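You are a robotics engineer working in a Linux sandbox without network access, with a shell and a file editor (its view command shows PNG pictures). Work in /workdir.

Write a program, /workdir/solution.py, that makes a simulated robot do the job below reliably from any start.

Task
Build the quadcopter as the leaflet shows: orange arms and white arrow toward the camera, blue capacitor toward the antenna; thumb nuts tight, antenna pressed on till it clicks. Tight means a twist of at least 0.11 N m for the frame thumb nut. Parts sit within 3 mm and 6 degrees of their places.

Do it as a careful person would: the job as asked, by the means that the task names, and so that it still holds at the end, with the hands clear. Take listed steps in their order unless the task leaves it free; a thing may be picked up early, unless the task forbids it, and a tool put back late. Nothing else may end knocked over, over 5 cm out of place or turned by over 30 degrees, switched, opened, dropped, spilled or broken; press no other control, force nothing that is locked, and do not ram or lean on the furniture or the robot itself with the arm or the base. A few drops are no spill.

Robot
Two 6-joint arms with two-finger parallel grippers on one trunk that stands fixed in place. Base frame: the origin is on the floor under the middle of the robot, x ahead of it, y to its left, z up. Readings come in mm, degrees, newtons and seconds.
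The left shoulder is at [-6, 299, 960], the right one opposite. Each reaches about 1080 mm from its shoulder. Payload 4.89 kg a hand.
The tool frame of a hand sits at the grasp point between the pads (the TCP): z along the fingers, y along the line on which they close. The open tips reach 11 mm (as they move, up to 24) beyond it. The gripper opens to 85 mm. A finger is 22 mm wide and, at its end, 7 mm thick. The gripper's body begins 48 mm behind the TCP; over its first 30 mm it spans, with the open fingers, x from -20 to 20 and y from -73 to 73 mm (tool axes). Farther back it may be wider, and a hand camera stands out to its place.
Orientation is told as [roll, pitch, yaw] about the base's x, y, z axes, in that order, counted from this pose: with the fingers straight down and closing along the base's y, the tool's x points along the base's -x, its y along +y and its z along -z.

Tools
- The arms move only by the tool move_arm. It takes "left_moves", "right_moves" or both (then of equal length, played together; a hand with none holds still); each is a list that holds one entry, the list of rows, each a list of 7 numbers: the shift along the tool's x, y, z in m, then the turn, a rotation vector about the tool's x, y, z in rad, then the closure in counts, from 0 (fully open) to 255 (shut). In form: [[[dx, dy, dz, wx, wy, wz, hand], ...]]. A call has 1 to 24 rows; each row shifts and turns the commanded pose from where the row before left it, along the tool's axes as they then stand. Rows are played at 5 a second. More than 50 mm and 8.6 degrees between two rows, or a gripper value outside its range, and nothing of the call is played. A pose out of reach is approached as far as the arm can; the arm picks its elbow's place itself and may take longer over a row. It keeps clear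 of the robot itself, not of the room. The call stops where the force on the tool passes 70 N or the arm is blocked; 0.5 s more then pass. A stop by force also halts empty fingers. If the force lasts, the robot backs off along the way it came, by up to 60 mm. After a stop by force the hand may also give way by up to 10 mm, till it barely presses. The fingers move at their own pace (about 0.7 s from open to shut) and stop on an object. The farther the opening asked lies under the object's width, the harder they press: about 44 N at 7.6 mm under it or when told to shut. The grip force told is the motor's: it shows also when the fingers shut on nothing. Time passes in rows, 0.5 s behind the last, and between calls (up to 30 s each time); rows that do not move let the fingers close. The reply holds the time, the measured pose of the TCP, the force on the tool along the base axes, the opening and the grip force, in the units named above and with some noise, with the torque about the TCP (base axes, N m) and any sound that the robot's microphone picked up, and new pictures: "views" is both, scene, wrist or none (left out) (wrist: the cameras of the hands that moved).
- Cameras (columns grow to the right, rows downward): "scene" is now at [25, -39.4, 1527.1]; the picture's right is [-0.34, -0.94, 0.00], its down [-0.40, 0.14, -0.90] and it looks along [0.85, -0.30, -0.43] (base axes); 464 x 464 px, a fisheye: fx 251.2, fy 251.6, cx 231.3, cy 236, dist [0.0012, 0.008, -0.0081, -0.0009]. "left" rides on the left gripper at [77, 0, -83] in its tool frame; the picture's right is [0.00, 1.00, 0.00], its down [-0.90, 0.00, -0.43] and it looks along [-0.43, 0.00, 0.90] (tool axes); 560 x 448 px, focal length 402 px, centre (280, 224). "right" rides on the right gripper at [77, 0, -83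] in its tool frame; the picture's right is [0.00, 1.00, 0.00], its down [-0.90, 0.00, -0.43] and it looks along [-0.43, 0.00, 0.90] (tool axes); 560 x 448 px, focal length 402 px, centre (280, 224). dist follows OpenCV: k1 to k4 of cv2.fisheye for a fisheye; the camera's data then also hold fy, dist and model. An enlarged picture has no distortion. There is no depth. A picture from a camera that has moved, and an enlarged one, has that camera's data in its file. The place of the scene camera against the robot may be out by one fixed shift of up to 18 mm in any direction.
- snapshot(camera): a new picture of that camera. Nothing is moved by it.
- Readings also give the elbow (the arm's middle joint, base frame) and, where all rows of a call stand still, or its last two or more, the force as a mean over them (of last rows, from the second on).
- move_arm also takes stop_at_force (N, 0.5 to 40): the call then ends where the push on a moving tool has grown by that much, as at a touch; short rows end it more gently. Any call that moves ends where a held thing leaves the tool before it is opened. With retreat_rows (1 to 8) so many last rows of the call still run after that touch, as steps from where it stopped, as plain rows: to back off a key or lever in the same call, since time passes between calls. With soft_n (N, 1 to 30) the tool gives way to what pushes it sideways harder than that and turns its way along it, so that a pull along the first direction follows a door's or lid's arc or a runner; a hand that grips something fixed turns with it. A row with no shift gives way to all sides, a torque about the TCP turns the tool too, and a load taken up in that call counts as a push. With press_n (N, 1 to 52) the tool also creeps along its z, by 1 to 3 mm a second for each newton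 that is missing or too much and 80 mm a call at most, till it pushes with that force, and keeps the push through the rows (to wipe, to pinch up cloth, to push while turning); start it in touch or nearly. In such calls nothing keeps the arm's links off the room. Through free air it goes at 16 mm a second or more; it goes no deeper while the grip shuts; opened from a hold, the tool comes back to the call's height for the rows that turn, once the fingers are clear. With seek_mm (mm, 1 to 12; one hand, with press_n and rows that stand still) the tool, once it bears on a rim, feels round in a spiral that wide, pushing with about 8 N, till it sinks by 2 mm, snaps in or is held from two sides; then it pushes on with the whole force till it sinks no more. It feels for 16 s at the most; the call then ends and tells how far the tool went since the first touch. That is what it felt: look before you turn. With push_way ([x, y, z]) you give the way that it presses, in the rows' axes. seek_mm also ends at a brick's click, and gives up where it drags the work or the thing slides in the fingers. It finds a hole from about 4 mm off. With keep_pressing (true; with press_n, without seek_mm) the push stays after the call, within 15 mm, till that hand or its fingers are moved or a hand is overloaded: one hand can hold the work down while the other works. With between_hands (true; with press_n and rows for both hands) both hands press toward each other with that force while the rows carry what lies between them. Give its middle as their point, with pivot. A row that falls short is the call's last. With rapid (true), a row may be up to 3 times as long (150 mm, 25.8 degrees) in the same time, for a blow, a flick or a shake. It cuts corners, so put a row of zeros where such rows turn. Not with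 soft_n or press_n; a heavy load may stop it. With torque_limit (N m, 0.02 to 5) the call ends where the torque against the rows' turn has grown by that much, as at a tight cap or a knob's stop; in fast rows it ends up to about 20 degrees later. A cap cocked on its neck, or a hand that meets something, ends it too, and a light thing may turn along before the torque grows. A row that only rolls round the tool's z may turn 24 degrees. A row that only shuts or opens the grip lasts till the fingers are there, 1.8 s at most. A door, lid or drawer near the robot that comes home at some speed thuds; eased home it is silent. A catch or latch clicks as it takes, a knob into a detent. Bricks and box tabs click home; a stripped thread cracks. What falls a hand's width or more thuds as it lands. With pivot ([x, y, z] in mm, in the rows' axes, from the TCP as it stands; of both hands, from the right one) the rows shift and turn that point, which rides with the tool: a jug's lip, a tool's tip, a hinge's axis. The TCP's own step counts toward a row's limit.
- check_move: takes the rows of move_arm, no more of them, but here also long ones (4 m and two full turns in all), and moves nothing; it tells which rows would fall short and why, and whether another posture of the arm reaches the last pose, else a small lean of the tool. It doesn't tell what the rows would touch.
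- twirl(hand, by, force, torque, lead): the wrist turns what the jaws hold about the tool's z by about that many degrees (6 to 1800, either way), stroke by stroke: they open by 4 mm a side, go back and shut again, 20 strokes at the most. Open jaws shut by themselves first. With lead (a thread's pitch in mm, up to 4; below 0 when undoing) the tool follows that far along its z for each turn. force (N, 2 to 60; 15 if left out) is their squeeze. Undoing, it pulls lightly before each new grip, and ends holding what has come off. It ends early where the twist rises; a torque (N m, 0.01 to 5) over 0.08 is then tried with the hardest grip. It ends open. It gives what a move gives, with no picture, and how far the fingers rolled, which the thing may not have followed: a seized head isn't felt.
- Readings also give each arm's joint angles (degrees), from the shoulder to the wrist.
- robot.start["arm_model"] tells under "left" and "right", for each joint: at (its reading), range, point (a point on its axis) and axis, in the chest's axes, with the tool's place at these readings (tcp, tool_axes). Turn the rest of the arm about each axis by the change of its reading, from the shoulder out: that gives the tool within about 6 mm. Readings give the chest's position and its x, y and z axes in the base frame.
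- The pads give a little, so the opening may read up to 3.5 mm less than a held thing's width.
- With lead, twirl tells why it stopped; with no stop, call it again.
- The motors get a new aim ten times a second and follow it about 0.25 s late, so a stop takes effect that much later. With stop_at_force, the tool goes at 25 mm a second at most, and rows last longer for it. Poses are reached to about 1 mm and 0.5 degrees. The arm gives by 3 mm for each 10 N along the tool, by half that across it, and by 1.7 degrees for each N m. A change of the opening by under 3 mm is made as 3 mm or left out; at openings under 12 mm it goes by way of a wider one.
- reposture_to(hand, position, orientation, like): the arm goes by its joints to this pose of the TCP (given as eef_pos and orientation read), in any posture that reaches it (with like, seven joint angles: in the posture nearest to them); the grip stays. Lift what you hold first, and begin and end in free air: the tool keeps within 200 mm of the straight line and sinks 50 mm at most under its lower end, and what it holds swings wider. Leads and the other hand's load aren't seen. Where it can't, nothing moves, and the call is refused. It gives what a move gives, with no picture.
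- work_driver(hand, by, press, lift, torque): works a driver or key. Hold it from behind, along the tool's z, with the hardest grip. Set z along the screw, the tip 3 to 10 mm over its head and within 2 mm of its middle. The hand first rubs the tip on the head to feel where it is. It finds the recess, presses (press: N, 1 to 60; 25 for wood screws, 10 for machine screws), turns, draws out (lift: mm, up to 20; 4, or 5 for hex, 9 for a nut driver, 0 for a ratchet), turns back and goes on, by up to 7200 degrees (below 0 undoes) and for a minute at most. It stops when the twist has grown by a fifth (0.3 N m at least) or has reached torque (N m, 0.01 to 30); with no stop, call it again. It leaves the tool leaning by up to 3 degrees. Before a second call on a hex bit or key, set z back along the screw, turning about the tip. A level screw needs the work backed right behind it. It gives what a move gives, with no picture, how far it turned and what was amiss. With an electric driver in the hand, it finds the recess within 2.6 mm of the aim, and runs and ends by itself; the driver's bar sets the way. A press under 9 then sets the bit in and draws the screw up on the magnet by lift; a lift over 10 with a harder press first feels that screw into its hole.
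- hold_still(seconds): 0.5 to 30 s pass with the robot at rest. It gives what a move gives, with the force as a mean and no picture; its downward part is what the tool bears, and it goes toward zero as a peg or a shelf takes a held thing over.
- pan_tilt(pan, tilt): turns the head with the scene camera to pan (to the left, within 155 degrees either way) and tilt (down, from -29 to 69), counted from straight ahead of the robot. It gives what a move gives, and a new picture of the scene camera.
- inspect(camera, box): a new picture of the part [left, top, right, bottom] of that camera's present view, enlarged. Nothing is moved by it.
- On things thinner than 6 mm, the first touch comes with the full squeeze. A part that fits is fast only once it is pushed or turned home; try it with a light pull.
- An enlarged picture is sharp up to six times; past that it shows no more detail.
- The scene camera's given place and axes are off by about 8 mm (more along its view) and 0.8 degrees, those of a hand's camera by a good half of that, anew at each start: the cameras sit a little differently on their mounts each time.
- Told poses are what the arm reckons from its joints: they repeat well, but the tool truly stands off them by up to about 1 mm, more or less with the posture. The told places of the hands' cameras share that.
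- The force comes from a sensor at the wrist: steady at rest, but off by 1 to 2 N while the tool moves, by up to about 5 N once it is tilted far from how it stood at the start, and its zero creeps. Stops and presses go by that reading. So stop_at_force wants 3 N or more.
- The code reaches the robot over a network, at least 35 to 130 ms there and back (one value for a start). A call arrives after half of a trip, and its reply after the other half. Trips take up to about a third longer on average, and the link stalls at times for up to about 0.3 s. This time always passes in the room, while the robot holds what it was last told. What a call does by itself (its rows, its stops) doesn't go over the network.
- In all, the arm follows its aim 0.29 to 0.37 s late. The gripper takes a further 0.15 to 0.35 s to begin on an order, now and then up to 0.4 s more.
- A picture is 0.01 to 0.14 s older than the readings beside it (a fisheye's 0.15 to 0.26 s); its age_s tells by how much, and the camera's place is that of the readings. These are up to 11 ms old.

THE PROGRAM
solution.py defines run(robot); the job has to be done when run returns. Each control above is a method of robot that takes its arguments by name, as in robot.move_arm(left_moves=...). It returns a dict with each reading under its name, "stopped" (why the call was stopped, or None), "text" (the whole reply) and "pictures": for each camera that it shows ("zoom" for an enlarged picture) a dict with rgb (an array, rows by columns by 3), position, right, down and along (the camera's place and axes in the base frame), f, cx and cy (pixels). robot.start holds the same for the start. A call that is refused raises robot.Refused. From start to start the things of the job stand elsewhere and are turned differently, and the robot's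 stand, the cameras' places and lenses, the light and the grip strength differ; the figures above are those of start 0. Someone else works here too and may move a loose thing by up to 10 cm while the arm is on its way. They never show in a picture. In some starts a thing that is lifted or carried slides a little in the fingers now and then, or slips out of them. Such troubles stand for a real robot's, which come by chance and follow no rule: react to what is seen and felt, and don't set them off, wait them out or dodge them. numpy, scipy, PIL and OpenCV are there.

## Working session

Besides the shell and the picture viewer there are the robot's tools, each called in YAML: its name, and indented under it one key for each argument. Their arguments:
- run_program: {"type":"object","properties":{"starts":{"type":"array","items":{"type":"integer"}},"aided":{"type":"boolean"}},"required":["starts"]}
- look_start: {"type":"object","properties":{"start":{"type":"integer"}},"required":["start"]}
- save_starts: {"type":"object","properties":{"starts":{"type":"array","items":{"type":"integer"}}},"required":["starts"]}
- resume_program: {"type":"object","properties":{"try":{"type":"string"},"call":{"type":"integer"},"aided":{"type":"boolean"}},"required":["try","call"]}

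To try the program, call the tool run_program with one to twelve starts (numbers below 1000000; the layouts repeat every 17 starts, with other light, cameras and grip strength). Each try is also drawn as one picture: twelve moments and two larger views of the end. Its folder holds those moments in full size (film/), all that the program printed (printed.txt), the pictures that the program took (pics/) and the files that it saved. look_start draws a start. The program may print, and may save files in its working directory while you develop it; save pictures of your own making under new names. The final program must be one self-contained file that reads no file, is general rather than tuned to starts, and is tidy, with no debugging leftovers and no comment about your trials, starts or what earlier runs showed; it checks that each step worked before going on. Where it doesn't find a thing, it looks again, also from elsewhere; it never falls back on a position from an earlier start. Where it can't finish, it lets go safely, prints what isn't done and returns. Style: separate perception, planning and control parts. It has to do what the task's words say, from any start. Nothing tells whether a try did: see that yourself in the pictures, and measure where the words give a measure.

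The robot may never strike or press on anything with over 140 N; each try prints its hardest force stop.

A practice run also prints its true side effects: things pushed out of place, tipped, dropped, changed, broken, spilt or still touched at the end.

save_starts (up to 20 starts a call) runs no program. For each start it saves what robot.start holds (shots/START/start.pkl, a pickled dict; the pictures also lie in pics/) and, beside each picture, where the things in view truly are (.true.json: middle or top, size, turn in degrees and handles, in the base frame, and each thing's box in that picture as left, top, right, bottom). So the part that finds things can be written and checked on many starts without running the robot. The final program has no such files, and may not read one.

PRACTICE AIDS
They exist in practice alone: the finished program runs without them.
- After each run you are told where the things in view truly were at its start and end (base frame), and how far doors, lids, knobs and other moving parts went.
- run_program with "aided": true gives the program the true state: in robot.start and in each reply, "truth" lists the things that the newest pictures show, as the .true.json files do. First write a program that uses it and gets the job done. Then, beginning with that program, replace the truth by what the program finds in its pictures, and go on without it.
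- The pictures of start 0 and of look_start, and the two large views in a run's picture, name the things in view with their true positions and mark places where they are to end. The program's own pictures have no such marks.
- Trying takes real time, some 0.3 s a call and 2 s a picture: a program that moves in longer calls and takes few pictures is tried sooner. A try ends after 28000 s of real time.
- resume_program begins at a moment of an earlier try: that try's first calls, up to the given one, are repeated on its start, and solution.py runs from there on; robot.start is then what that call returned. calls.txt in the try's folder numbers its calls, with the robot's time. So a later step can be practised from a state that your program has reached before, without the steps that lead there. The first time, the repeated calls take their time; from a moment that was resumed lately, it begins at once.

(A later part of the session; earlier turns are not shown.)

```bash
cd /workdir; cat src/h_looking.py src/j_job.py
```

```text
SWEEP = {"left": [(730, 210), (940, 210), (940, 10), (730, 10)],
         "right": [(730, -220), (940, -220), (940, -440), (730, -440), (730, -660), (940, -660)]}
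SWEEP_YAWS = (0, 50, -50)
STUDY_YAWS = (65, 0, -65)
CALIBRATION_VIEWS = [(230, 0, 25), (220, 25, 20), (200, 60, 25), (200, 105, 20), (350, 20, 5), (300, -25, 40),
                     (185, -60, 25), (200, -105, 20)]     # span, yaw, tilt


class Scout:
    """Takes the hands' cameras to where they see what is needed."""

    def __init__(self, arms):
        self.arms, self.bench = arms, arms.bench
        self.yaws = itertools.cycle(SWEEP_YAWS)

    def aim_camera(self, hand, target, span, yaw, tilt):
        """Tells whether the hand could get to such a view of the target."""
        tool = viewpoint(hand.kinematics, self.arms.relief(), np.asarray(target, float), span, yaw, tilt)
        if tool is not None:
            self.arms.travel(hand, tool)
        return tool is not None

    def sweep(self):
        """Views of the whole bench, each time from another direction."""
        yaw, views = next(self.yaws), []
        for hand in self.arms.hands:
            hand.set_opening(FULLY_OPEN)
            for spot in SWEEP[hand.side]:
                if any(self.aim_camera(hand, (*spot, TABLE_Z), 410, angle, 10) for angle in (yaw, 0)):
                    views.append(hand.wide_view())
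        return views

    def survey(self):
        """Maps the bench and calibrates both cameras."""
        views = self.sweep()
        for hand in self.arms.hands:
            hand.eye.gains = colour_gains([view.raw for view in views if view.eye is hand.eye])
        self.bench.map_out(views)
        for hand in self.arms.hands:
            hand.kinematics.bench_ends = self.bench.outline[np.abs(self.bench.outline[:, 1]) > 0.9]
        self.bench.review(views, (*MOTOR_ARMS, BOTTOM_PLATE))
        plates, motor_arms = self.bench.of_kind(BOTTOM_PLATE), self.bench.of_kind(*MOTOR_ARMS)
        if not plates or not motor_arms:
            raise Trouble("the bottom plate and the motor arms are not all in sight")
        middle = np.mean([part.centre for part in motor_arms], axis=0) - (40, 0, 0)
        self.calibrate(self.arms.right, plates[0])
        self.calibrate(self.arms.left, min(motor_arms, key=lambda part: np.linalg.norm(part.centre - middle)))
        self.bench.map_out(views)
        self.bench.review(views)
        self.bench.search_missing(views)
        return True

    def calibrate(self, hand, part):
        """Learns how the camera sits on its mount, by looking at a part from all round."""
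        hand.eye.error, views, support = np.eye(4), [], 0.0
        for span, yaw, tilt in CALIBRATION_VIEWS:
            if self.aim_camera(hand, part.centre, span, yaw, tilt):
                views.append(hand.close_view(part.vertices(), 30))
                support = self.bench.calibrate(part, views)
        show("cal", views, [part])  #dev
        if len(views) < 5 or support < 0.65:
            raise Trouble(f"the {hand.side} camera could not be calibrated")

    def study(self, spot):
        """Looks closely at a place from three sides."""
        views = []
        for hand in sorted(self.arms.hands, key=lambda hand: np.linalg.norm((hand.kinematics.base - spot)[:2])):
            hand.set_opening(FULLY_OPEN)
            views += [hand.wide_view() for yaw in STUDY_YAWS
                      if self.aim_camera(hand, (*spot[:2], TABLE_Z + 15), 260, yaw, 20)]
            if len(views) > 1:
                return self.bench.scrutinise(views)

    def look_for(self, kind, spot=None):
        """Looks at the spot, then at the whole bench and at the drone, till no part of this kind is missing."""
        if spot is not None:
            self.study(spot)
        if self.bench.missing()[kind]:
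            self.bench.scrutinise(self.sweep())
        if self.bench.missing()[kind] and self.bench.fitted:
            self.study(self.bench.drone().centre)

    def find(self, kind):
        """Makes sure that a loose part of this kind is known."""
        for _ in SWEEP_YAWS:
            if not self.bench.of_kind(kind):
                self.look_for(kind)
        if not self.bench.of_kind(kind):
            raise Impasse(f"no {kind.name} is to be seen")

    def examine(self, hand, part, grip):
        """Measures a part and its neighbours from over the grip; tells whether the part lay as expected."""
        bench, expected = self.bench, part.pose
        self.arms.travel(hand, raised(part.pose @ grip.tool, LIFT), aside=50)
        hand.set_opening(FULLY_OPEN)
        wide = hand.wide_view()
        bench.review([wide])
        if part not in bench.loose:
            if bench.missing()[part.kind]:
                self.look_for(part.kind, part.centre)
            return False
        if distance(part.pose, expected) > 15 or angle_between(part.pose, expected) > 15:
            return False
        views = [hand.close_view(part.vertices(), 40)]
        self.arms.travel(hand, raised(part.pose @ grip.tool, 55))
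        views.append(hand.close_view(part.vertices(), 30))
        for other in bench.loose:
            if other is not part and part.near(other, 50):
                fit = bench.measure(other, [wide, views[-1]])
                other.pose = fit.pose if fit.support > GOOD_FIT and fit.length > 40 else other.pose
        fit = bench.identify(part, views)
        log("examined", part.kind.name, fmt(fit.pose), fit.support, fit.length)  #dev
        show("take", views, [part.at(fit.pose)], bench.bodies(but=[part]))  #dev
        if fit.support < FAIR_FIT:
            bench.loose.remove(part)
            raise Trouble(f"the {part.kind.name} does not look as it should")
        part.pose = part.kind.turned_like(fit.pose, expected)
        return True

    def inspect_drone(self):
        """The fitted parts that two views from opposite sides do not show in their places."""
        hand, views = self.arms.right, []
        hand.set_opening(FULLY_OPEN)
        for yaw in (70, -70):
            if self.aim_camera(hand, self.bench.drone().centre, 300, yaw, 30):
                views.append(hand.wide_view())
                self.bench.measure_drone(views[-1])
        return self.bench.out_of_place(views)


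# ======================================================================================================
# The job
# ======================================================================================================

MISREADINGS = (ValueError, IndexError, cv2.error)   # what a picture that makes no sense does to the sums


class Job:
    """Takes the leaflet's steps in their order, and tries again where one goes wrong."""

    def __init__(self, robot):
        self.setbacks = (Trouble, robot.Refused, *MISREADINGS)
        self.bench = Bench()
        self.arms = Arms(robot, self.bench)
        self.scout = Scout(self.arms)
        self.handler = Handler(self.arms, self.scout)
        self.move = None    # the one under way
        DEV['job'] = self  #dev

    def build(self):
        self.persist(self.scout.survey, attempts=4)
        dump(self, 'survey')  #dev
        self.persist(self.place_bottom_plate)
        for kind, seat in LEAFLET_STEPS:
            log("=== step", len(self.bench.fitted), kind.name); dump(self, len(self.bench.fitted)); DEV['troubles'] = DEV['drops'] = 0  #dev
            self.persist(self.advance, kind, seat)
        self.persist(self.inspect)

    def persist(self, step, *arguments, attempts=30):
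        """Repeats a step till it tells that it is done, and puts things straight after each trouble."""
        troubled = False
        for _ in range(attempts):
            try:
                if troubled:
                    self.recover()
                    troubled = False
                if step(*arguments):
                    return
            except self.setbacks as trouble:
                print(f"Trying again: {trouble}.")
                log("TROUBLE", trouble, __import__('traceback').format_exc() if isinstance(trouble, MISREADINGS) else '')  #dev
                DEV['troubles'] = DEV.get('troubles', 0) + 1  #dev
                if DEV['troubles'] > DEV.get('limit', 6): raise Impasse("dev limit")  #dev
                if not troubled:
                    self.note_mishap()
                troubled = True
        raise Impasse("too many tries")

    def recover(self):
        """Empties the hands, and looks at how things lie where the trouble arose."""
        spot = self.move and self.move.hand.pose[:3, 3]
        for hand in self.arms.hands:
            if hand.pose[2, 3] < TABLE_Z + 130:
                hand.follow([raised(hand.pose, 40)], 12)
            self.handler.empty(hand)
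        if self.move:
            self.scout.look_for(self.move.part.kind, spot)
            self.move = None

    def note_mishap(self):
        """Has the planner shun the pose at which the move has failed, unless the part has merely slipped."""
        move = self.move
        if isinstance(move, Drag):
            move.hand.mishaps.append(move.tool)
        elif move and (not move.hand.load or move.hand.grips(move.grip.width)):
            move.hand.mishaps.append((move.goal if move.hand.load else move.start) @ move.grip.tool)

    def carry_out(self, move):
        """Tells whether the move has fitted its part."""
        self.move, site, fitted = move, self.bench.site, len(self.bench.fitted)
        dump(self, 'c%d' % DEV['robot'].n)  #dev
        log("plan", move.part.kind.name, move.hand.side, move.cost, fmt(move.part.pose), *(("DRAG", fmt(move.tool), move.way.round()) if isinstance(move, Drag) else (move.final, fmt(move.goal), "grip", move.grip.width, fmte(inverse(FINGERS_DOWN) @ move.grip.tool), move.play)))  #dev
        if isinstance(move, Drag):
            self.handler.drag(move)
        elif self.handler.take(move):
            if move.final:
                self.handler.fit(move.hand, inverse(site) @ move.goal)
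            else:
                self.handler.set_down(move.hand, move.goal)
        self.move = None
        return len(self.bench.fitted) > fitted

    def place_bottom_plate(self):
        """Brings the bottom plate to where the drone has room, unless it lies there already."""
        bench, hand = self.bench, self.arms.right
        self.scout.find(BOTTOM_PLATE)
        plate = bench.of_kind(BOTTOM_PLATE)[-1]
        for site in building_sites(bench, plate, hand.kinematics)[:20]:
            bench.site = site
            if np.allclose(site, plate.pose):
                bench.add_to_drone(plate, np.eye(4))
                return True
            move = (clearing(bench, self.arms.hands, on_site(bench))
                    or Planner(bench, plate).direct(hand, site, BOTTOM_PLATE.grips))
            if move:
                return self.carry_out(move)
        move = clearing(bench, self.arms.hands, [plate])
        return self.carry_out(move) if move else self.look_afresh(BOTTOM_PLATE)

    def advance(self, kind, seat):
        """Makes one move toward a step of the leaflet; tells whether the step is done."""
        bench = self.bench
        self.scout.find(kind)
        for part in bench.of_kind(kind):
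            if kind not in (NUT, ANTENNA) and kind.alike(part.pose, bench.site @ seat, 2.5, 5):   # fallen into place
                log("fell into place")  #dev
                bench.add_to_drone(part, seat)
                return True
        move = next_move(bench, self.arms.right, self.arms.left, kind, seat)
        return self.carry_out(move) if move else self.look_afresh(kind)

    def look_afresh(self, kind):
        """Where no move can be found, the parts may not lie as they are thought to."""
        spot = self.bench.of_kind(kind)[0].centre
        dump(self, 'noway%d' % DEV['robot'].n)  #dev
        self.bench.forget(kind)
        self.scout.look_for(kind, spot)
        raise Trouble(f"there is no way to grip the {kind.name}")

    def inspect(self):
        unseen = [part.kind.name for part in self.scout.inspect_drone()]
        print(f"Fitted, but not seen in place: {', '.join(unseen)}." if unseen else "The quadcopter is built.")
        return True

    def withdraw(self):
        """Sets down what is still held and takes both hands away."""
        for hand, _ in itertools.product(self.arms.hands, range(3)):
            try:
                self.handler.empty(hand)
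                self.arms.park(hand, self.arms.relief())
            except (Impasse, *self.setbacks) as trouble:
                print(f"While withdrawing: {trouble}.")


def run(robot):
    robot = Spy(robot)  #dev
    job = Job(robot)
    try:
        job.build()
    except Impasse as impasse:
        steps = [BOTTOM_PLATE] + [kind for kind, _ in LEAFLET_STEPS]
        print(f"Stopped: {impasse}. Not fitted:", ", ".join(kind.name for kind in steps[len(job.bench.fitted):]))
    job.withdraw()
```

```bash
cd /workdir; nohup dev/mon.sh > /tmp/mon.txt 2>&1 &
sleep 3; cat /tmp/mon.txt
```

```text
T 05:20:18 388 3596
T 05:20:20 389 3595
```

```bash
cd /workdir; cat src/d_bench.py
```

```text
@dataclass(eq=False)
class Part(Body):
    """A part of the kit. Its seat is its pose on the bottom plate, once it has been fitted."""
    seat: np.ndarray = None

    @property
    def kind(self):
        return self.shape

    def at(self, new_pose):
        return Part(self.shape, new_pose)

    def near(self, other, margin=0.0):
        """Whether its middle lies within the span of the other part."""
        return np.linalg.norm(self.centre - other.centre) < other.kind.radius + margin


MOTOR_ARMS = (ORANGE_ARM, TEAL_ARM)
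GOOD_FIT, FAIR_FIT, ROUGH_FIT = 0.75, 0.5, 0.35     # supports


class Bench:
    """What is known of the things on the bench."""

    def __init__(self):
        self.outline = None     # of the mat, as lines that have it on their negative side
        self.fixtures = []      # the trays and the leaflet
        self.loose = []
        self.held = []
        self.fitted = []
        self.site = None        # the pose of the drone's bottom plate
        self.drone_shape = None

    def drone(self):
        return Body(self.drone_shape, self.site)

    def bodies(self, but=()):
        return ([self.drone()] if self.fitted else []) + [b for b in self.fixtures + self.loose if b not in but]

    def of_kind(self, *kinds):
        return [part for part in self.loose if part.kind in kinds]

    def count(self):
        return Counter(part.kind for part in self.loose + self.held + self.fitted)

    def missing(self):
        return KIT - self.count()

    def forget(self, kind):
        """Drops the loose parts of this kind and their neighbours, so that they are looked for afresh."""
        parts = self.of_kind(kind)
        self.loose = [other for other in self.loose if not any(part.near(other, 40) for part in parts)]

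    def add_to_drone(self, part, seat):
        """From now on the part is seen as one with the bottom plate. Arms have too much play to steer by."""
        pieces = self.drone_shape.pieces if self.fitted else []
        self.drone_shape = Shape(pieces + [piece.moved(seat, part.kind not in MOTOR_ARMS) for piece in part.pieces])
        self.loose.remove(part)
        self.fitted.append(part)
        part.seat = seat

    def floor(self, points):
        """The height of the mat, or of a tray's floor, under the points."""
        heights = np.full(np.shape(points)[:-1], TABLE_Z)
        for tray in (body for body in self.fixtures if body.shape is not LEAFLET):
            local = (np.asarray(points)[..., :2] - tray.pose[:2, 3]) @ tray.pose[:2, :2]
            heights = np.where((np.abs(local) < tray.shape.high[:2]).all(-1), TABLE_Z + TRAY_FLOOR, heights)
        return heights

    # ---- Finding things by their colours ----

    def map_out(self, views):
        """Starts afresh from views of the whole bench, with the mat, the trays and the leaflet."""
        mosaic = Mosaic(views)
        trays = [mosaic.tray(ARM_TRAY, 1), mosaic.tray(PLATE_TRAY, -1)]
        self.outline, self.fixtures, self.loose = mosaic.outline(), [*trays, mosaic.leaflet(trays)], []
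        for tray in trays:
            fit = fit_body(tray, views, belief((4, 4, 0.1), (0.05, 0.05, 2)), (6, 3, 1.5))
            log("   tray", fmt(tray.pose), fmt(fit.pose), fit.support)  #dev
            tray.pose = fit.pose

    def sight(self, view):
        """A sight of the view in which the leaflet and the things in the hands are left out."""
        sight = Sight(view, self.outline)
        for body in self.held + [body for body in self.fixtures if body.shape is LEAFLET]:
            sight.blank_out(body)
        return sight

    def locate(self, sight, kind, pixel):
        """Matches for a part of this kind that shows its key colour at about this pixel: one for each way in which
        it may rest, the best first."""
        found = []
        for rest in kind.rests:
            key = place(rest, kind.key.centre)
            floor = self.floor(sight.view.on_plane(pixel, TABLE_Z + key[2])) + kind.perch
            spot = shift(*sight.view.on_plane(pixel, floor + key[2]))
            span = 360 // len(kind.turns) if lean(rest) % 180 < 45 else 360
            step = 12 if span > 90 else 0
            poses = [spot @ turn("z", angle) @ shift(*-key) @ rest for angle in range(0, span, step or span)]
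            found.append(sight.best_match(kind, poses, np.clip(kind.key.radius, 8, 45), step))
        return sorted(found, key=lambda match: -match.merit * (1 if lean(match.pose) > 45 else 1.25))

    def discover(self, sights, kinds, known):
        """Finds parts of these kinds in what is not yet explained, the clearest first, as far as the kit has them."""
        found, tried = [], {}
        while True:
            wanted = KIT - Counter(part.kind for part in known + found)
            options = {}
            for sight, kind in itertools.product(sights, (kind for kind in kinds if wanted[kind])):
                for patch in sight.patches(kind):
                    if (sight, kind, patch) not in tried:
                        tried[sight, kind, patch] = self.locate(sight, kind, np.array(patch))[0]
                        m = tried[sight, kind, patch]  #dev
                        log("   cand", sights.index(sight), kind.name, fmt(m.pose), "g", m.gain, "a", m.agreement, "b", m.bare, "k", m.key, "s", m.in_sight, m.merit) if DEV.get('v') else 0  #dev
                    if tried[sight, kind, patch].convincing:
                        options[sight, kind, patch] = tried[sight, kind, patch]
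            if not options:
                return found
            sight, kind, _ = best = max(options, key=lambda option: options[option].merit)
            part = Part(kind, options[best].pose)
            tried[best] = sight.match(part)
            if tried[best].merit > 0.9 * options[best].merit and tried[best].convincing:
                found.append(part)
                for other in (other for other in sights if other.view.faces(part)):
                    other.claim(part.at(other.match(part, 0 if other is sight else 10).pose))
                tried[best] = Match(part.pose)

    def track_drone(self, sights):
        """Looks for the drone all round its site if it is no longer there."""
        match, sight = max(((sight.match(self.drone(), 5), sight) for sight in sights), key=lambda m: m[0].in_sight)
        if match.in_sight > 0.5 and not match.present:
            poses = [spun(self.site, self.drone_shape.centre, angle) for angle in range(0, 360, 10)]
            match = sight.best_match(self.drone_shape, poses, 120, 10)
            log("   drone tracked", fmt(self.site), fmt(match.pose), match)  #dev
            if match.in_sight > 0.5 and match.present:
                self.site = match.pose

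    def review(self, views, kinds=tuple(KIT)):
        """Brings the loose parts in line with some views: keeps those that they confirm, drops those that are
        gone and adds new ones of these kinds."""
        sights = [self.sight(view) for view in views]
        if self.fitted:
            self.track_drone(sights)
            for sight in sights:
                sight.blank_out(self.drone())
        confirmed, doubtful = self.confirm(sights)
        known = self.fitted + self.held + confirmed
        new = self.discover(sights, [kind for kind in kinds if kind in MOTOR_ARMS], known)
        new += self.discover(sights, [kind for kind in kinds if kind not in MOTOR_ARMS], known + new)
        for part, other in itertools.product(list(new), doubtful):
            if part in new and part.kind is other.kind and part.near(other):
                new[new.index(part)], other.pose = other, part.kind.turned_like(part.pose, other.pose)
        self.loose = [part for part in self.loose if part not in new] + new
        for part in new:
            fit = self.measure(part, [view for view in views if view.faces(part)])
            log("   new", part.kind.name, fmt(part.pose), fmt(fit.pose), fit.support, fit.length)  #dev
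            part.pose = fit.pose if fit.support > ROUGH_FIT else part.pose
            if part not in doubtful and self.is_phantom(part, fit, doubtful):
                log("   one too many")  #dev
                self.loose.remove(part)

    def is_phantom(self, part, fit, doubtful):
        """Whether a newly found part is more likely a patch of colour on something else."""
        if self.count()[part.kind] > KIT[part.kind]:
            return fit.support < GOOD_FIT or fit.length < 25 or any(part.near(other) for other in doubtful)
        return fit.length < 20 and any(part.near(other) for other in self.loose if other is not part)

    def confirm(self, sights):
        """Drops the loose parts whose places are bare; gives those that are there and those that are in doubt."""
        confirmed, doubtful = [], []
        for part in list(self.loose):
            seen = {sight: sight.match(part, 4) for sight in sights if sight.view.faces(part)}
            best = max(seen.values(), key=lambda match: match.in_sight, default=Match(part.pose))
            if best.in_sight > 0.3 and not best.present:
                log("   doubtful", part.kind.name, fmt(part.pose), best.in_sight, best.agreement, best.bare)  #dev
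                if best.bare > 0.45 * best.in_sight or self.count()[part.kind] > KIT[part.kind]:
                    self.loose.remove(part)
                else:
                    doubtful.append(part)
                continue
            if best.in_sight > 0.3:
                confirmed.append(part)
            if best.in_sight > 0.8 and distance(best.pose, part.pose) > 2:
                part.pose = best.pose
            for sight, match in seen.items():
                sight.claim(part.at(match.pose))
        return confirmed, doubtful

    # ---- Measuring things by their edges ----

    def resting(self, part):
        """The part as it would rest on the floor under it, and how firmly to believe in that pose."""
        kind = part.kind
        ups = np.array([(rest @ spin)[2, :3] for rest in kind.rests for spin in kind.turns]) @ part.pose[:3, :3].T
        frame = pose(part.centre, aligning(ups[ups[:, 2].argmax()], UP)) @ shift(*-part.centre) @ part.pose
        foot = place(frame, kind.foot or kind.centre)
        rocking = 2 if kind.foot else 0.1
        firmness = belief((8, 8, 0.2), (0.1, rocking, 5), turn("z", heading(frame)), foot - frame[:3, 3])
        return part.at(raised(frame, self.floor(foot) - place(frame, kind.vertices)[:, 2].min())), firmness

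    def measure(self, part, views, guess=None):
        """The fit of a loose part: resting on the floor, unless it fits clearly better in another way."""
        others, body = self.bodies(but=[part]), Part(part.kind, part.pose if guess is None else guess)
        firmness = belief(4, 5, lever=body.centre - body.pose[:3, 3])
        free = fit_body(body, views, firmness, (5, 3, 1.5, 0.8, 0.5), others)
        body, firmness = self.resting(Part(part.kind, free.pose))
        rests = fit_body(body, views, firmness, (2.5, 1.2, 0.6), others)
        log("     measure", part.kind.name, "free", fmt(free.pose), free.support, "rest", fmt(rests.pose), rests.support, rests.length)  #dev
        margin = 0.08 if free.support > GOOD_FIT or part.kind.perch or part.kind.foot else 0.2
        shows_more = free.support > GOOD_FIT and free.length > 1.5 * rests.length
        return free if shows_more or free.support > rests.support + margin else rests

    def identify(self, part, views):
        """The fit of a part however it may lie: as it is thought to, unless another pose nearby explains the
        edges and the colours clearly better. Without a pose, the part is looked for anywhere."""
        def allowed(frames):
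            centres = place_all(frames, kind.centre[None])[:, 0]
            near = part.pose is None or np.linalg.norm((centres - part.centre)[:, :2], axis=1) < kind.radius + 10
            return near & (lowest_points(kind, frames) > self.floor(centres) - 6)

        def merit(fit):
            return fit.support * fit.length * max(sum(clue.scores(kind, fit.pose[None])[0] for clue in clues), 0)

        kind, clues = part.kind, [Clues(self.sight(view), self.bodies(but=[part])) for view in views]
        fits = [] if part.pose is None else [self.measure(part, views)]
        for guess in likely_poses(kind, clues, allowed):
            if not any(fit.support > GOOD_FIT and kind.alike(guess, fit.pose, 4, 15) for fit in fits):
                fits.append(self.measure(part, views, guess))
        log("    merits", [round(merit(f) / 1000) for f in fits])  #dev
        best = max(fits, key=lambda fit: merit(fit) * (1.1 if fit is fits[0] else 1), default=Fit(None, 0.0, 0.0))
        if kind is not NUT or not fits:
            return best
        reverse = self.measure(part, views, best.pose @ shift(*kind.centre) @ UPSIDE_DOWN @ shift(*-kind.centre))
        collar_first, top_first = sorted((best, reverse), key=lambda fit: views[-1].seen_from(fit.pose)[2])
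        if abs(views[-1].seen_from(best.pose)[2]) < END_ON:
            return max(best, reverse, key=merit)
        return collar_first if shows_collar(views, collar_first.pose) else top_first

    def scrutinise(self, views):
        """Reviews the views, then makes sure of the parts that are new and searches for those still missing."""
        known = list(self.loose)
        self.review(views)
        for view in views if self.fitted else ():
            if self.sight(view).match(self.drone()).in_sight > 0.7 and self.measure_drone(view):
                break
        for part in [part for part in self.loose if part not in known]:
            self.loose.remove(part)
            self.admit(part, [view for view in views if view.faces(part)])
        self.search_missing(views)

    def search_missing(self, views):
        for kind in self.missing().elements():
            self.admit(Part(kind, None), views)

    def admit(self, part, views):
        """Takes the part in among the loose ones if the views clearly show it, and it is none that is known."""
        fit, kind = self.identify(part, views), part.kind
        taken = [other.pose for other in self.of_kind(kind)]
        taken += [self.site @ other.seat for other in self.fitted if other.kind is kind]
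        clear = fit.support > FAIR_FIT and fit.length > kind.radius
        log("   admit", kind.name, fit.pose is not None and fmt(fit.pose), fit.support, fit.length)  #dev
        if clear and not any(kind.alike(fit.pose, other, 8, 30) for other in taken):
            part.pose = fit.pose
            self.loose.append(part)
            log("   ADMITTED", truth_of(part)); show("admit", views[:3], [part], self.bodies(but=[part]))  #dev

    def measure_drone(self, view):
        """Measures where the drone stands, taking it to be level; tells whether it was found."""
        for reaches in ((6, 3, 1.5), (2, 1, 0.5)):
            level = shift(*self.site[:2, 3], TABLE_Z) @ turn("z", heading(self.site))
            fit = fit_body(self.drone().at(level), [view], belief((4, 4, 0.15), (0.05, 0.05, 4)), reaches,
                           self.held + self.loose)
            self.site = fit.pose if fit.support > FAIR_FIT else self.site
        log(" drone", fmt(fit.pose), fit.support, fit.length)  #dev
        show("drone", [view], [self.drone().at(fit.pose)], self.held)  #dev
        return fit.support > FAIR_FIT

    def measure_held(self, part, view, exactly):
        """Measures a part in the fingers. If it has slid between them, it is looked for in their plane;
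        but one view tells that exactly only of a part that shows much edge."""
        tool, others = view.hand.pose, self.bodies()
        tilt = 0.2 if part.kind.round else 1.5
        fit = fit_body(part, [view], belief((0.7, 0.4, 0.4), (0.5, tilt, 0.5), tool), (1.5, 0.8, 0.5), others)
        log(" held", fmte(inverse(tool) @ fit.pose @ inverse(part.pose) @ tool), fit.support, fit.length)  #dev
        if fit.support < GOOD_FIT:
            pads = tool @ shift(z=15)
            firmness = belief((3, 0.4, 3), (0.5, 6, 0.5), tool, pads[:3, 3] - part.pose[:3, 3])
            slides = [pads @ shift(x, 0, z) @ turn("y", angle) @ inverse(pads)
                      for x, z, angle in itertools.product((-4, 0, 4), (0, 4), (-8, 0, 8))]
            slid = max((fit_body(part.at(slide @ part.pose), [view], firmness, (3, 1.5, 0.8, 0.5), others)
                        for slide in slides), key=lambda option: option.support)
            log("   slid?", fmte(inverse(pads) @ slid.pose @ inverse(part.pose) @ pads), slid.support, slid.length)  #dev
            fit = slid if slid.support > fit.support + 0.12 else fit
            if exactly and fit is slid and fit.length < 100:
                raise Trouble(f"the {part.kind.name} has slid in the fingers")
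        show("held", [view], [part.at(fit.pose)], others)  #dev
        if fit.support < FAIR_FIT:
            raise Trouble(f"the {part.kind.name} does not sit in the fingers as it should")
        part.pose = fit.pose

    def measure_together(self, part, view):
        """Measures the drone and the part above it in one view, so that the camera's errors cancel."""
        beliefs = [belief((0.7, 0.7, 0.15), (0.05, 0.05, 0.5)),
                   belief((0.5, 0.3, 0.3), (0.3, 0.1 if part.kind.round else 0.7, 0.3), view.hand.pose)]
        drone, held = fit_bodies([self.drone(), part], [view], beliefs, (1.5, 0.8, 0.5))
        log(" hover drone", fmte(inverse(self.site) @ drone.pose), drone.support, drone.length, "part", fmte(inverse(view.hand.pose) @ held.pose @ inverse(part.pose) @ view.hand.pose), held.support, held.length)  #dev
        show("hover", [view], [self.drone().at(drone.pose), part.at(held.pose)])  #dev
        self.site, part.pose = drone.pose, held.pose
        return min(drone.support, held.support)

    def is_seated(self, part, seat, view):
        """Whether the view shows the part all the way down on its pins."""
        beliefs = [belief((1, 1, 0.15), (0.05, 0.05, 1)), belief((1, 1, 2), (0.7, 0.7, 1.5), self.site)]
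        drone, fit = fit_bodies([self.drone(), part.at(self.site @ seat)], [view], beliefs, (2.5, 1.2, 0.6))
        log(" seated", part.kind.name, fmte(inverse(drone.pose @ seat) @ fit.pose), fit.support, fit.length, "drone", fmt(drone.pose), drone.support, drone.length)  #dev
        show("seated", [view], [part.at(fit.pose), self.drone().at(drone.pose)])  #dev
        self.site, part.pose = drone.pose if drone.support > FAIR_FIT else self.site, fit.pose
        miss = (fit.pose - self.site @ seat)[:3, 3]
        return fit.support > FAIR_FIT and np.linalg.norm(miss[:2]) < 2 and miss[2] < 2.5

    def out_of_place(self, views):
        """The parts on the outside of the drone that none of the views shows in their places."""
        sights = [self.sight(view) for view in views]
        parts = [part for part in self.fitted if part.kind in (*MOTOR_ARMS, TOP_PLATE, NUT, ANTENNA)]
        log(" final", [(p.kind.name, [round(float(s.match(p.at(self.site @ p.seat), 2).key), 2) for s in sights]) for p in parts])  #dev
        return [part for part in parts
                if not any(sight.match(part.at(self.site @ part.seat), 2).key > 0.4 for sight in sights)]

    def calibrate(self, part, views):
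        """Fits the camera's mount so that all views agree on where a part rests. The last view is the new one."""
        match = self.sight(views[-1]).match(part, 20)
        if not match.present or len(views) > 1 and distance(match.pose, part.pose) > 12:
            raise Trouble(f"the {part.kind.name} is not where it was")
        if len(views) == 1:
            part.pose = match.pose
        body, firmness = self.resting(part)
        fit = fit_bodies([body], views, [firmness], (6, 3, 1.5, 0.7), self.bodies(but=[part]), calibrate=True)[0]
        log("   calibrate", len(views), distance(match.pose, part.pose), fmt(fit.pose), fit.support, fmte(views[0].eye.error))  #dev
        part.pose = fit.pose
        return fit.support
```

run_program:
  starts: [204,208,211,216]

```text
start 204: the program ran to its end; ended at 1597 s after 815 calls; force stops 0; side effects: none; picture: runs/031_start204/film.png
truly, at the start (base frame, mm): bottom plate middle [908.0, -247.0, 767.0], turned 100.0 degrees; orange motor arm middle [727.0, 145.0, 763.0], turned 55.0 degrees; standoff middle [761.0, -510.0, 758.0], turned 23.0 degrees; orange motor arm middle [883.0, 0.0, 769.0], turned -91.0 degrees; standoff middle [860.0, -616.0, 758.0], turned 143.0 degrees; teal motor arm middle [833.0, 0.0, 769.0], turned -91.0 degrees; standoff middle [737.0, -604.0, 754.0], turned 167.0 degrees; teal motor arm middle [933.0, -1.0, 769.0], turned -91.0 degrees; standoff middle [802.0, -575.0, 758.0], turned 1.0 degrees; clamp plate middle [781.0, -702.0, 770.0], turned -147.0 degrees; speed controller board middle [885.0, -486.0, 749.0], turned -90.0 degrees; flight controller board middle [943.0, -493.0, 748.0], turned -90.0 degrees; nose camera middle [811.0, 126.0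, 757.0], turned -91.0 degrees; top plate middle [867.0, -691.0, 755.0], turned -2.0 degrees; frame thumb nut middle [791.0, -475.0, 750.0], turned -90.0 degrees; frame thumb nut middle [897.0, -588.0, 750.0], turned 162.0 degrees
truly, at the end (base frame, mm): bottom plate middle [840.0, -297.0, 767.0], turned 89.0 degrees; orange motor arm middle [896.0, -223.0, 765.0], turned 45.0 degrees; orange motor arm middle [785.0, -223.0, 765.0], turned 134.0 degrees; standoff middle [818.0, -322.0, 772.0], turned -122.0 degrees; teal motor arm middle [895.0, -357.0, 765.0], turned -46.0 degrees; teal motor arm middle [784.0, -356.0, 765.0], turned -136.0 degrees; clamp plate middle [840.0, -290.0, 768.0], turned 89.0 degrees; speed controller board middle [840.0, -298.0, 766.0], turned 89.0 degrees; top plate middle [840.0, -290.0, 788.0], turned -91.0 degrees; frame thumb nut middle [819.0, -322.0, 795.0], turned 114.0 degrees; frame thumb nut middle [861.0, -322.0, 795.0], turned -131.0 degrees; tail antenna middle [839.0, -372.0, 791.0], turned -119.0 degrees
Trying again: the fingers did not close on the thumb nut.
The quadcopter is built.

start 208: the program ran to its end; ended at 1513 s after 756 calls; force stops 0; side effects: none; picture: runs/031_start208/film.png
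truly, at the start (base frame, mm): bottom plate middle [853.0, -245.0, 767.0], turned 109.0 degrees; orange motor arm middle [743.0, -3.0, 769.0], turned -90.0 degrees; standoff middle [758.0, -486.0, 758.0], turned -61.0 degrees; orange motor arm middle [843.0, -3.0, 769.0], turned -90.0 degrees; teal motor arm middle [793.0, -3.0, 769.0], turned -90.0 degrees; standoff middle [727.0, -655.0, 758.0], turned 111.0 degrees; teal motor arm middle [893.0, -3.0, 769.0], turned -90.0 degrees; standoff middle [692.0, -534.0, 754.0], turned -70.0 degrees; clamp plate middle [837.0, -718.0, 767.0], turned 43.0 degrees; speed controller board middle [838.0, -490.0, 749.0], turned -89.0 degrees; flight controller board middle [896.0, -496.0, 748.0], turned -89.0 degrees; nose camera middle [991.0, 106.0, 753.0], turned -109.0 degrees; top plate middle [822.0, -692.0, 755.0], turned 1.0 degrees; frame thumb nut middle [719.0, -474.0, 750.0], turned 112.0 degrees; frame thumb nut middle [745.0, -527.0, 750.0], turned -89.0 degrees; frame thumb nut middle [687.0, -676.0, 746.0], turned -27.0 degrees
truly, at the end (base frame, mm): bottom plate middle [792.0, -309.0, 767.0], turned 89.0 degrees; orange motor arm middle [737.0, -234.0, 765.0], turned 134.0 degrees; orange motor arm middle [849.0, -235.0, 765.0], turned 44.0 degrees; standoff middle [771.0, -333.0, 772.0], turned 22.0 degrees; teal motor arm middle [847.0, -369.0, 765.0], turned -46.0 degrees; teal motor arm middle [735.0, -368.0, 765.0], turned -136.0 degrees; clamp plate middle [792.0, -301.0, 768.0], turned -91.0 degrees; speed controller board middle [793.0, -310.0, 766.0], turned 90.0 degrees; flight controller board middle [793.0, -301.0, 773.0], turned 90.0 degrees; nose camera middle [793.0, -235.0, 764.0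], turned 89.0 degrees; top plate middle [792.0, -302.0, 788.0], turned -90.0 degrees; frame thumb nut middle [771.0, -333.0, 795.0], turned 89.0 degrees; frame thumb nut middle [813.0, -334.0, 795.0], turned 172.0 degrees; tail antenna middle [791.0, -384.0, 791.0], turned 1.0 degrees; plate tray middle [815.0, -589.0, 748.0], turned -89.0 degrees
Trying again: the fingers did not close on the flight controller.
The quadcopter is built.

start 211: the program ran to its end; ended at 2535 s after 1280 calls; force stops 0; side effects: none; picture: runs/031_start211/film.png
truly, at the start (base frame, mm): bottom plate middle [794.0, -189.0, 767.0], turned -152.0 degrees; orange motor arm middle [714.0, 91.0, 769.0], turned -87.0 degrees; standoff middle [736.0, -406.0, 758.0], turned -147.0 degrees; orange motor arm middle [814.0, 96.0, 769.0], turned -87.0 degrees; standoff middle [641.0, -598.0, 754.0], turned -178.0 degrees; teal motor arm middle [764.0, 93.0, 769.0], turned -87.0 degrees; standoff middle [804.0, -516.0, 758.0], turned 74.0 degrees; teal motor arm middle [864.0, 98.0, 769.0], turned -87.0 degrees; standoff middle [881.0, -567.0, 754.0], turned 178.0 degrees; clamp plate middle [641.0, -490.0, 760.0], turned -90.0 degrees; speed controller board middle [785.0, -387.0, 749.0], turned -90.0 degrees; flight controller board middle [843.0, -393.0, 748.0], turned -90.0 degrees; nose camera middle [726.0, 239.0, 757.0], turned -35.0 degrees; top plate middle [766.0, -588.0, 755.0], turned 0.0 degrees; frame thumb nut middle [715.0, -357.0, 750.0], turned -176.0 degrees; frame thumb nut middle [896.0, -425.0, 746.0], turned 57.0 degrees
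truly, at the end (base frame, mm): bottom plate middle [741.0, -180.0, 767.0], turned -90.0 degrees; orange motor arm middle [796.0, -255.0, 765.0], turned -46.0 degrees; orange motor arm middle [684.0, -255.0, 765.0], turned -135.0 degrees; standoff middle [762.0, -220.0, 772.0], turned 152.0 degrees; teal motor arm middle [685.0, -122.0, 765.0], turned 135.0 degrees; teal motor arm middle [797.0, -121.0, 765.0], turned 45.0 degrees; standoff middle [720.0, -220.0, 772.0], turned -93.0 degrees; clamp plate middle [741.0, -188.0, 768.0], turned 90.0 degrees; nose camera middle [742.0, -254.0, 764.0], turned -90.0 degrees; top plate middle [741.0, -188.0, 788.0], turned 90.0 degrees; frame thumb nut middle [762.0, -156.0, 795.0], turned -88.0 degrees; frame thumb nut middle [720.0, -156.0, 795.0], turned 174.0 degrees; frame thumb nut middle [762.0, -220.0, 795.0], turned -109.0 degrees; tail antenna middle [741.0, -106.0, 791.0], turned -117.0 degrees; plate tray middle [768.0, -484.0, 748.0], turned -90.0 degrees
Trying again: the fingers did not close on the speed controller.
Trying again: the fingers met something beside the thumb nut.
Trying again: the fingers met something beside the thumb nut.
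Trying again: the fingers met something beside the thumb nut.
Trying again: the fingers met something beside the thumb nut.
Trying again: the fingers met something beside the thumb nut.
Trying again: the fingers met something beside the thumb nut.
Trying again: the fingers met something beside the thumb nut.
Trying again: the fingers met something beside the thumb nut.
Trying again: the fingers met something beside the thumb nut.
Trying again: the fingers met something beside the thumb nut.
Trying again: the fingers met something beside the thumb nut.
Trying again: the fingers met something beside the thumb nut.
Trying again: the fingers met something beside the thumb nut.
Trying again: the fingers met something beside the thumb nut.
Trying again: the fingers met something beside the thumb nut.
Trying again: the fingers met something beside the thumb nut.
Trying again: the fingers met something beside the thumb nut.
Trying again: the fingers met something beside the thumb nut.
Trying again: the fingers met something beside the thumb nut.
Trying again: the fingers met something beside the thumb nut.
Trying again: the fingers met something beside the thumb nut.
Trying again: the fingers met something beside the thumb nut.
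Trying again: the fingers met something beside the thumb nut.
Trying again: the fingers met something beside the thumb nut.
Trying again: the fingers met something beside the thumb nut.
Trying again: the fingers met something beside the thumb nut.
Trying again: the fingers met something beside the thumb nut.
Trying again: the fingers met something beside the thumb nut.
Trying again: the fingers met something beside the thumb nut.
Trying again: the fingers did not close on the thumb nut.
The quadcopter is built.

start 216: the program ran to its end; ended at 1719 s after 906 calls; force stops 0; side effects: none; picture: runs/031_start216/film.png
truly, at the start (base frame, mm): bottom plate middle [757.0, -190.0, 767.0], turned 59.0 degrees; orange motor arm middle [690.0, 96.0, 769.0], turned -92.0 degrees; standoff middle [660.0, -400.0, 758.0], turned 85.0 degrees; orange motor arm middle [790.0, 91.0, 769.0], turned -92.0 degrees; standoff middle [893.0, -451.0, 754.0], turned 136.0 degrees; teal motor arm middle [740.0, 94.0, 769.0], turned -92.0 degrees; standoff middle [854.0, -440.0, 758.0], turned 141.0 degrees; teal motor arm middle [839.0, 89.0, 769.0], turned -92.0 degrees; standoff middle [643.0, -529.0, 754.0], turned 129.0 degrees; clamp plate middle [665.0, -622.0, 762.0], turned -61.0 degrees; speed controller board middle [759.0, -407.0, 749.0], turned -54.0 degrees; flight controller board middle [843.0, -393.0, 748.0], turned -90.0 degrees; nose camera middle [755.0, 211.0, 757.0], turned -34.0 degrees; top plate middle [766.0, -588.0, 755.0], turned 0.0 degrees; frame thumb nut middle [691.0, -375.0, 750.0], turned -90.0 degrees; frame thumb nut middle [694.0, -469.0, 750.0], turned -165.0 degrees
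truly, at the end (base frame, mm): bottom plate middle [742.0, -197.0, 767.0], turned 88.0 degrees; orange motor arm middle [688.0, -122.0, 765.0], turned 134.0 degrees; orange motor arm middle [801.0, -125.0, 765.0], turned 43.0 degrees; standoff middle [721.0, -221.0, 772.0], turned 34.0 degrees; teal motor arm middle [796.0, -259.0, 765.0], turned -47.0 degrees; teal motor arm middle [685.0, -254.0, 765.0], turned -137.0 degrees; clamp plate middle [743.0, -189.0, 768.0], turned 88.0 degrees; nose camera middle [745.0, -123.0, 764.0], turned 88.0 degrees; top plate middle [742.0, -190.0, 788.0], turned 88.0 degrees; frame thumb nut middle [720.0, -221.0, 795.0], turned -73.0 degrees; frame thumb nut middle [762.0, -222.0, 795.0], turned 81.0 degrees; tail antenna middle [740.0, -272.0, 791.0], turned -128.0 degrees; plate tray middle [761.0, -482.0, 748.0], turned -90.0 degrees
Trying again: the right arm did not get there (stopped in row 9 (right hand): the held thing left the tool; the commanded pose is now the measured one).
Trying again: the standoff has slid in the fingers.
Trying again: the standoff has slid in the fingers.
Trying again: the standoff has slid in the fingers.
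Trying again: the standoff has slid in the fingers.
Trying again: the standoff has slid in the fingers.
The quadcopter is built.
```

```bash
cd /workdir; pkill -f mon.sh; awk '/^T/{if($3>m){m=$3;t=$2}} END{print "max used",m,t}' /tmp/mon.txt; grep -v "^T" /tmp/mon.txt | awk '{if($3>h[$1])h[$1]=$3; c[$1]=$6" "$7" "$8} END{for(p in h)print p,h[p],c[p]}' | sort -n; p=$(grep -v "^T" /tmp/mon.txt | awk '$3>200{print $1; exit}'); awk -v p=$p '/^T/{t=$2} $1==p{ if($3!=l){print t,$3,$5; l=$3}}' /tmp/mon.txt | head -40
```

```text
max used 2150 05:24:34
    
beside was[0] if now else
break    
call, end % (int(n) +
def watch=[]):   
end time.monotonic()   
except ValueError):   
for in   
give.flush()    
give.write(b"%d\n" len(got)   
got f.read(200000) " % (*(max(0,
if watch:   
import select   
n, tar   
nap(0.005)    
now used()   
os.read(watch[0],    
os.replace(".link/a", %   
pass    
return b".link",   
take, =   
tarfile.open(fileobj=io.BytesIO(tar)).extractall(".",    
ticks sum(map(int, (x[2] == group
ticks, group os.getcwd(), open(".link/pid").read().strip() if
time.sleep(0.01)    
time.sleep(least)    
try:    
was used()   
while <   
with "rb")   
05:20:54 select 
```

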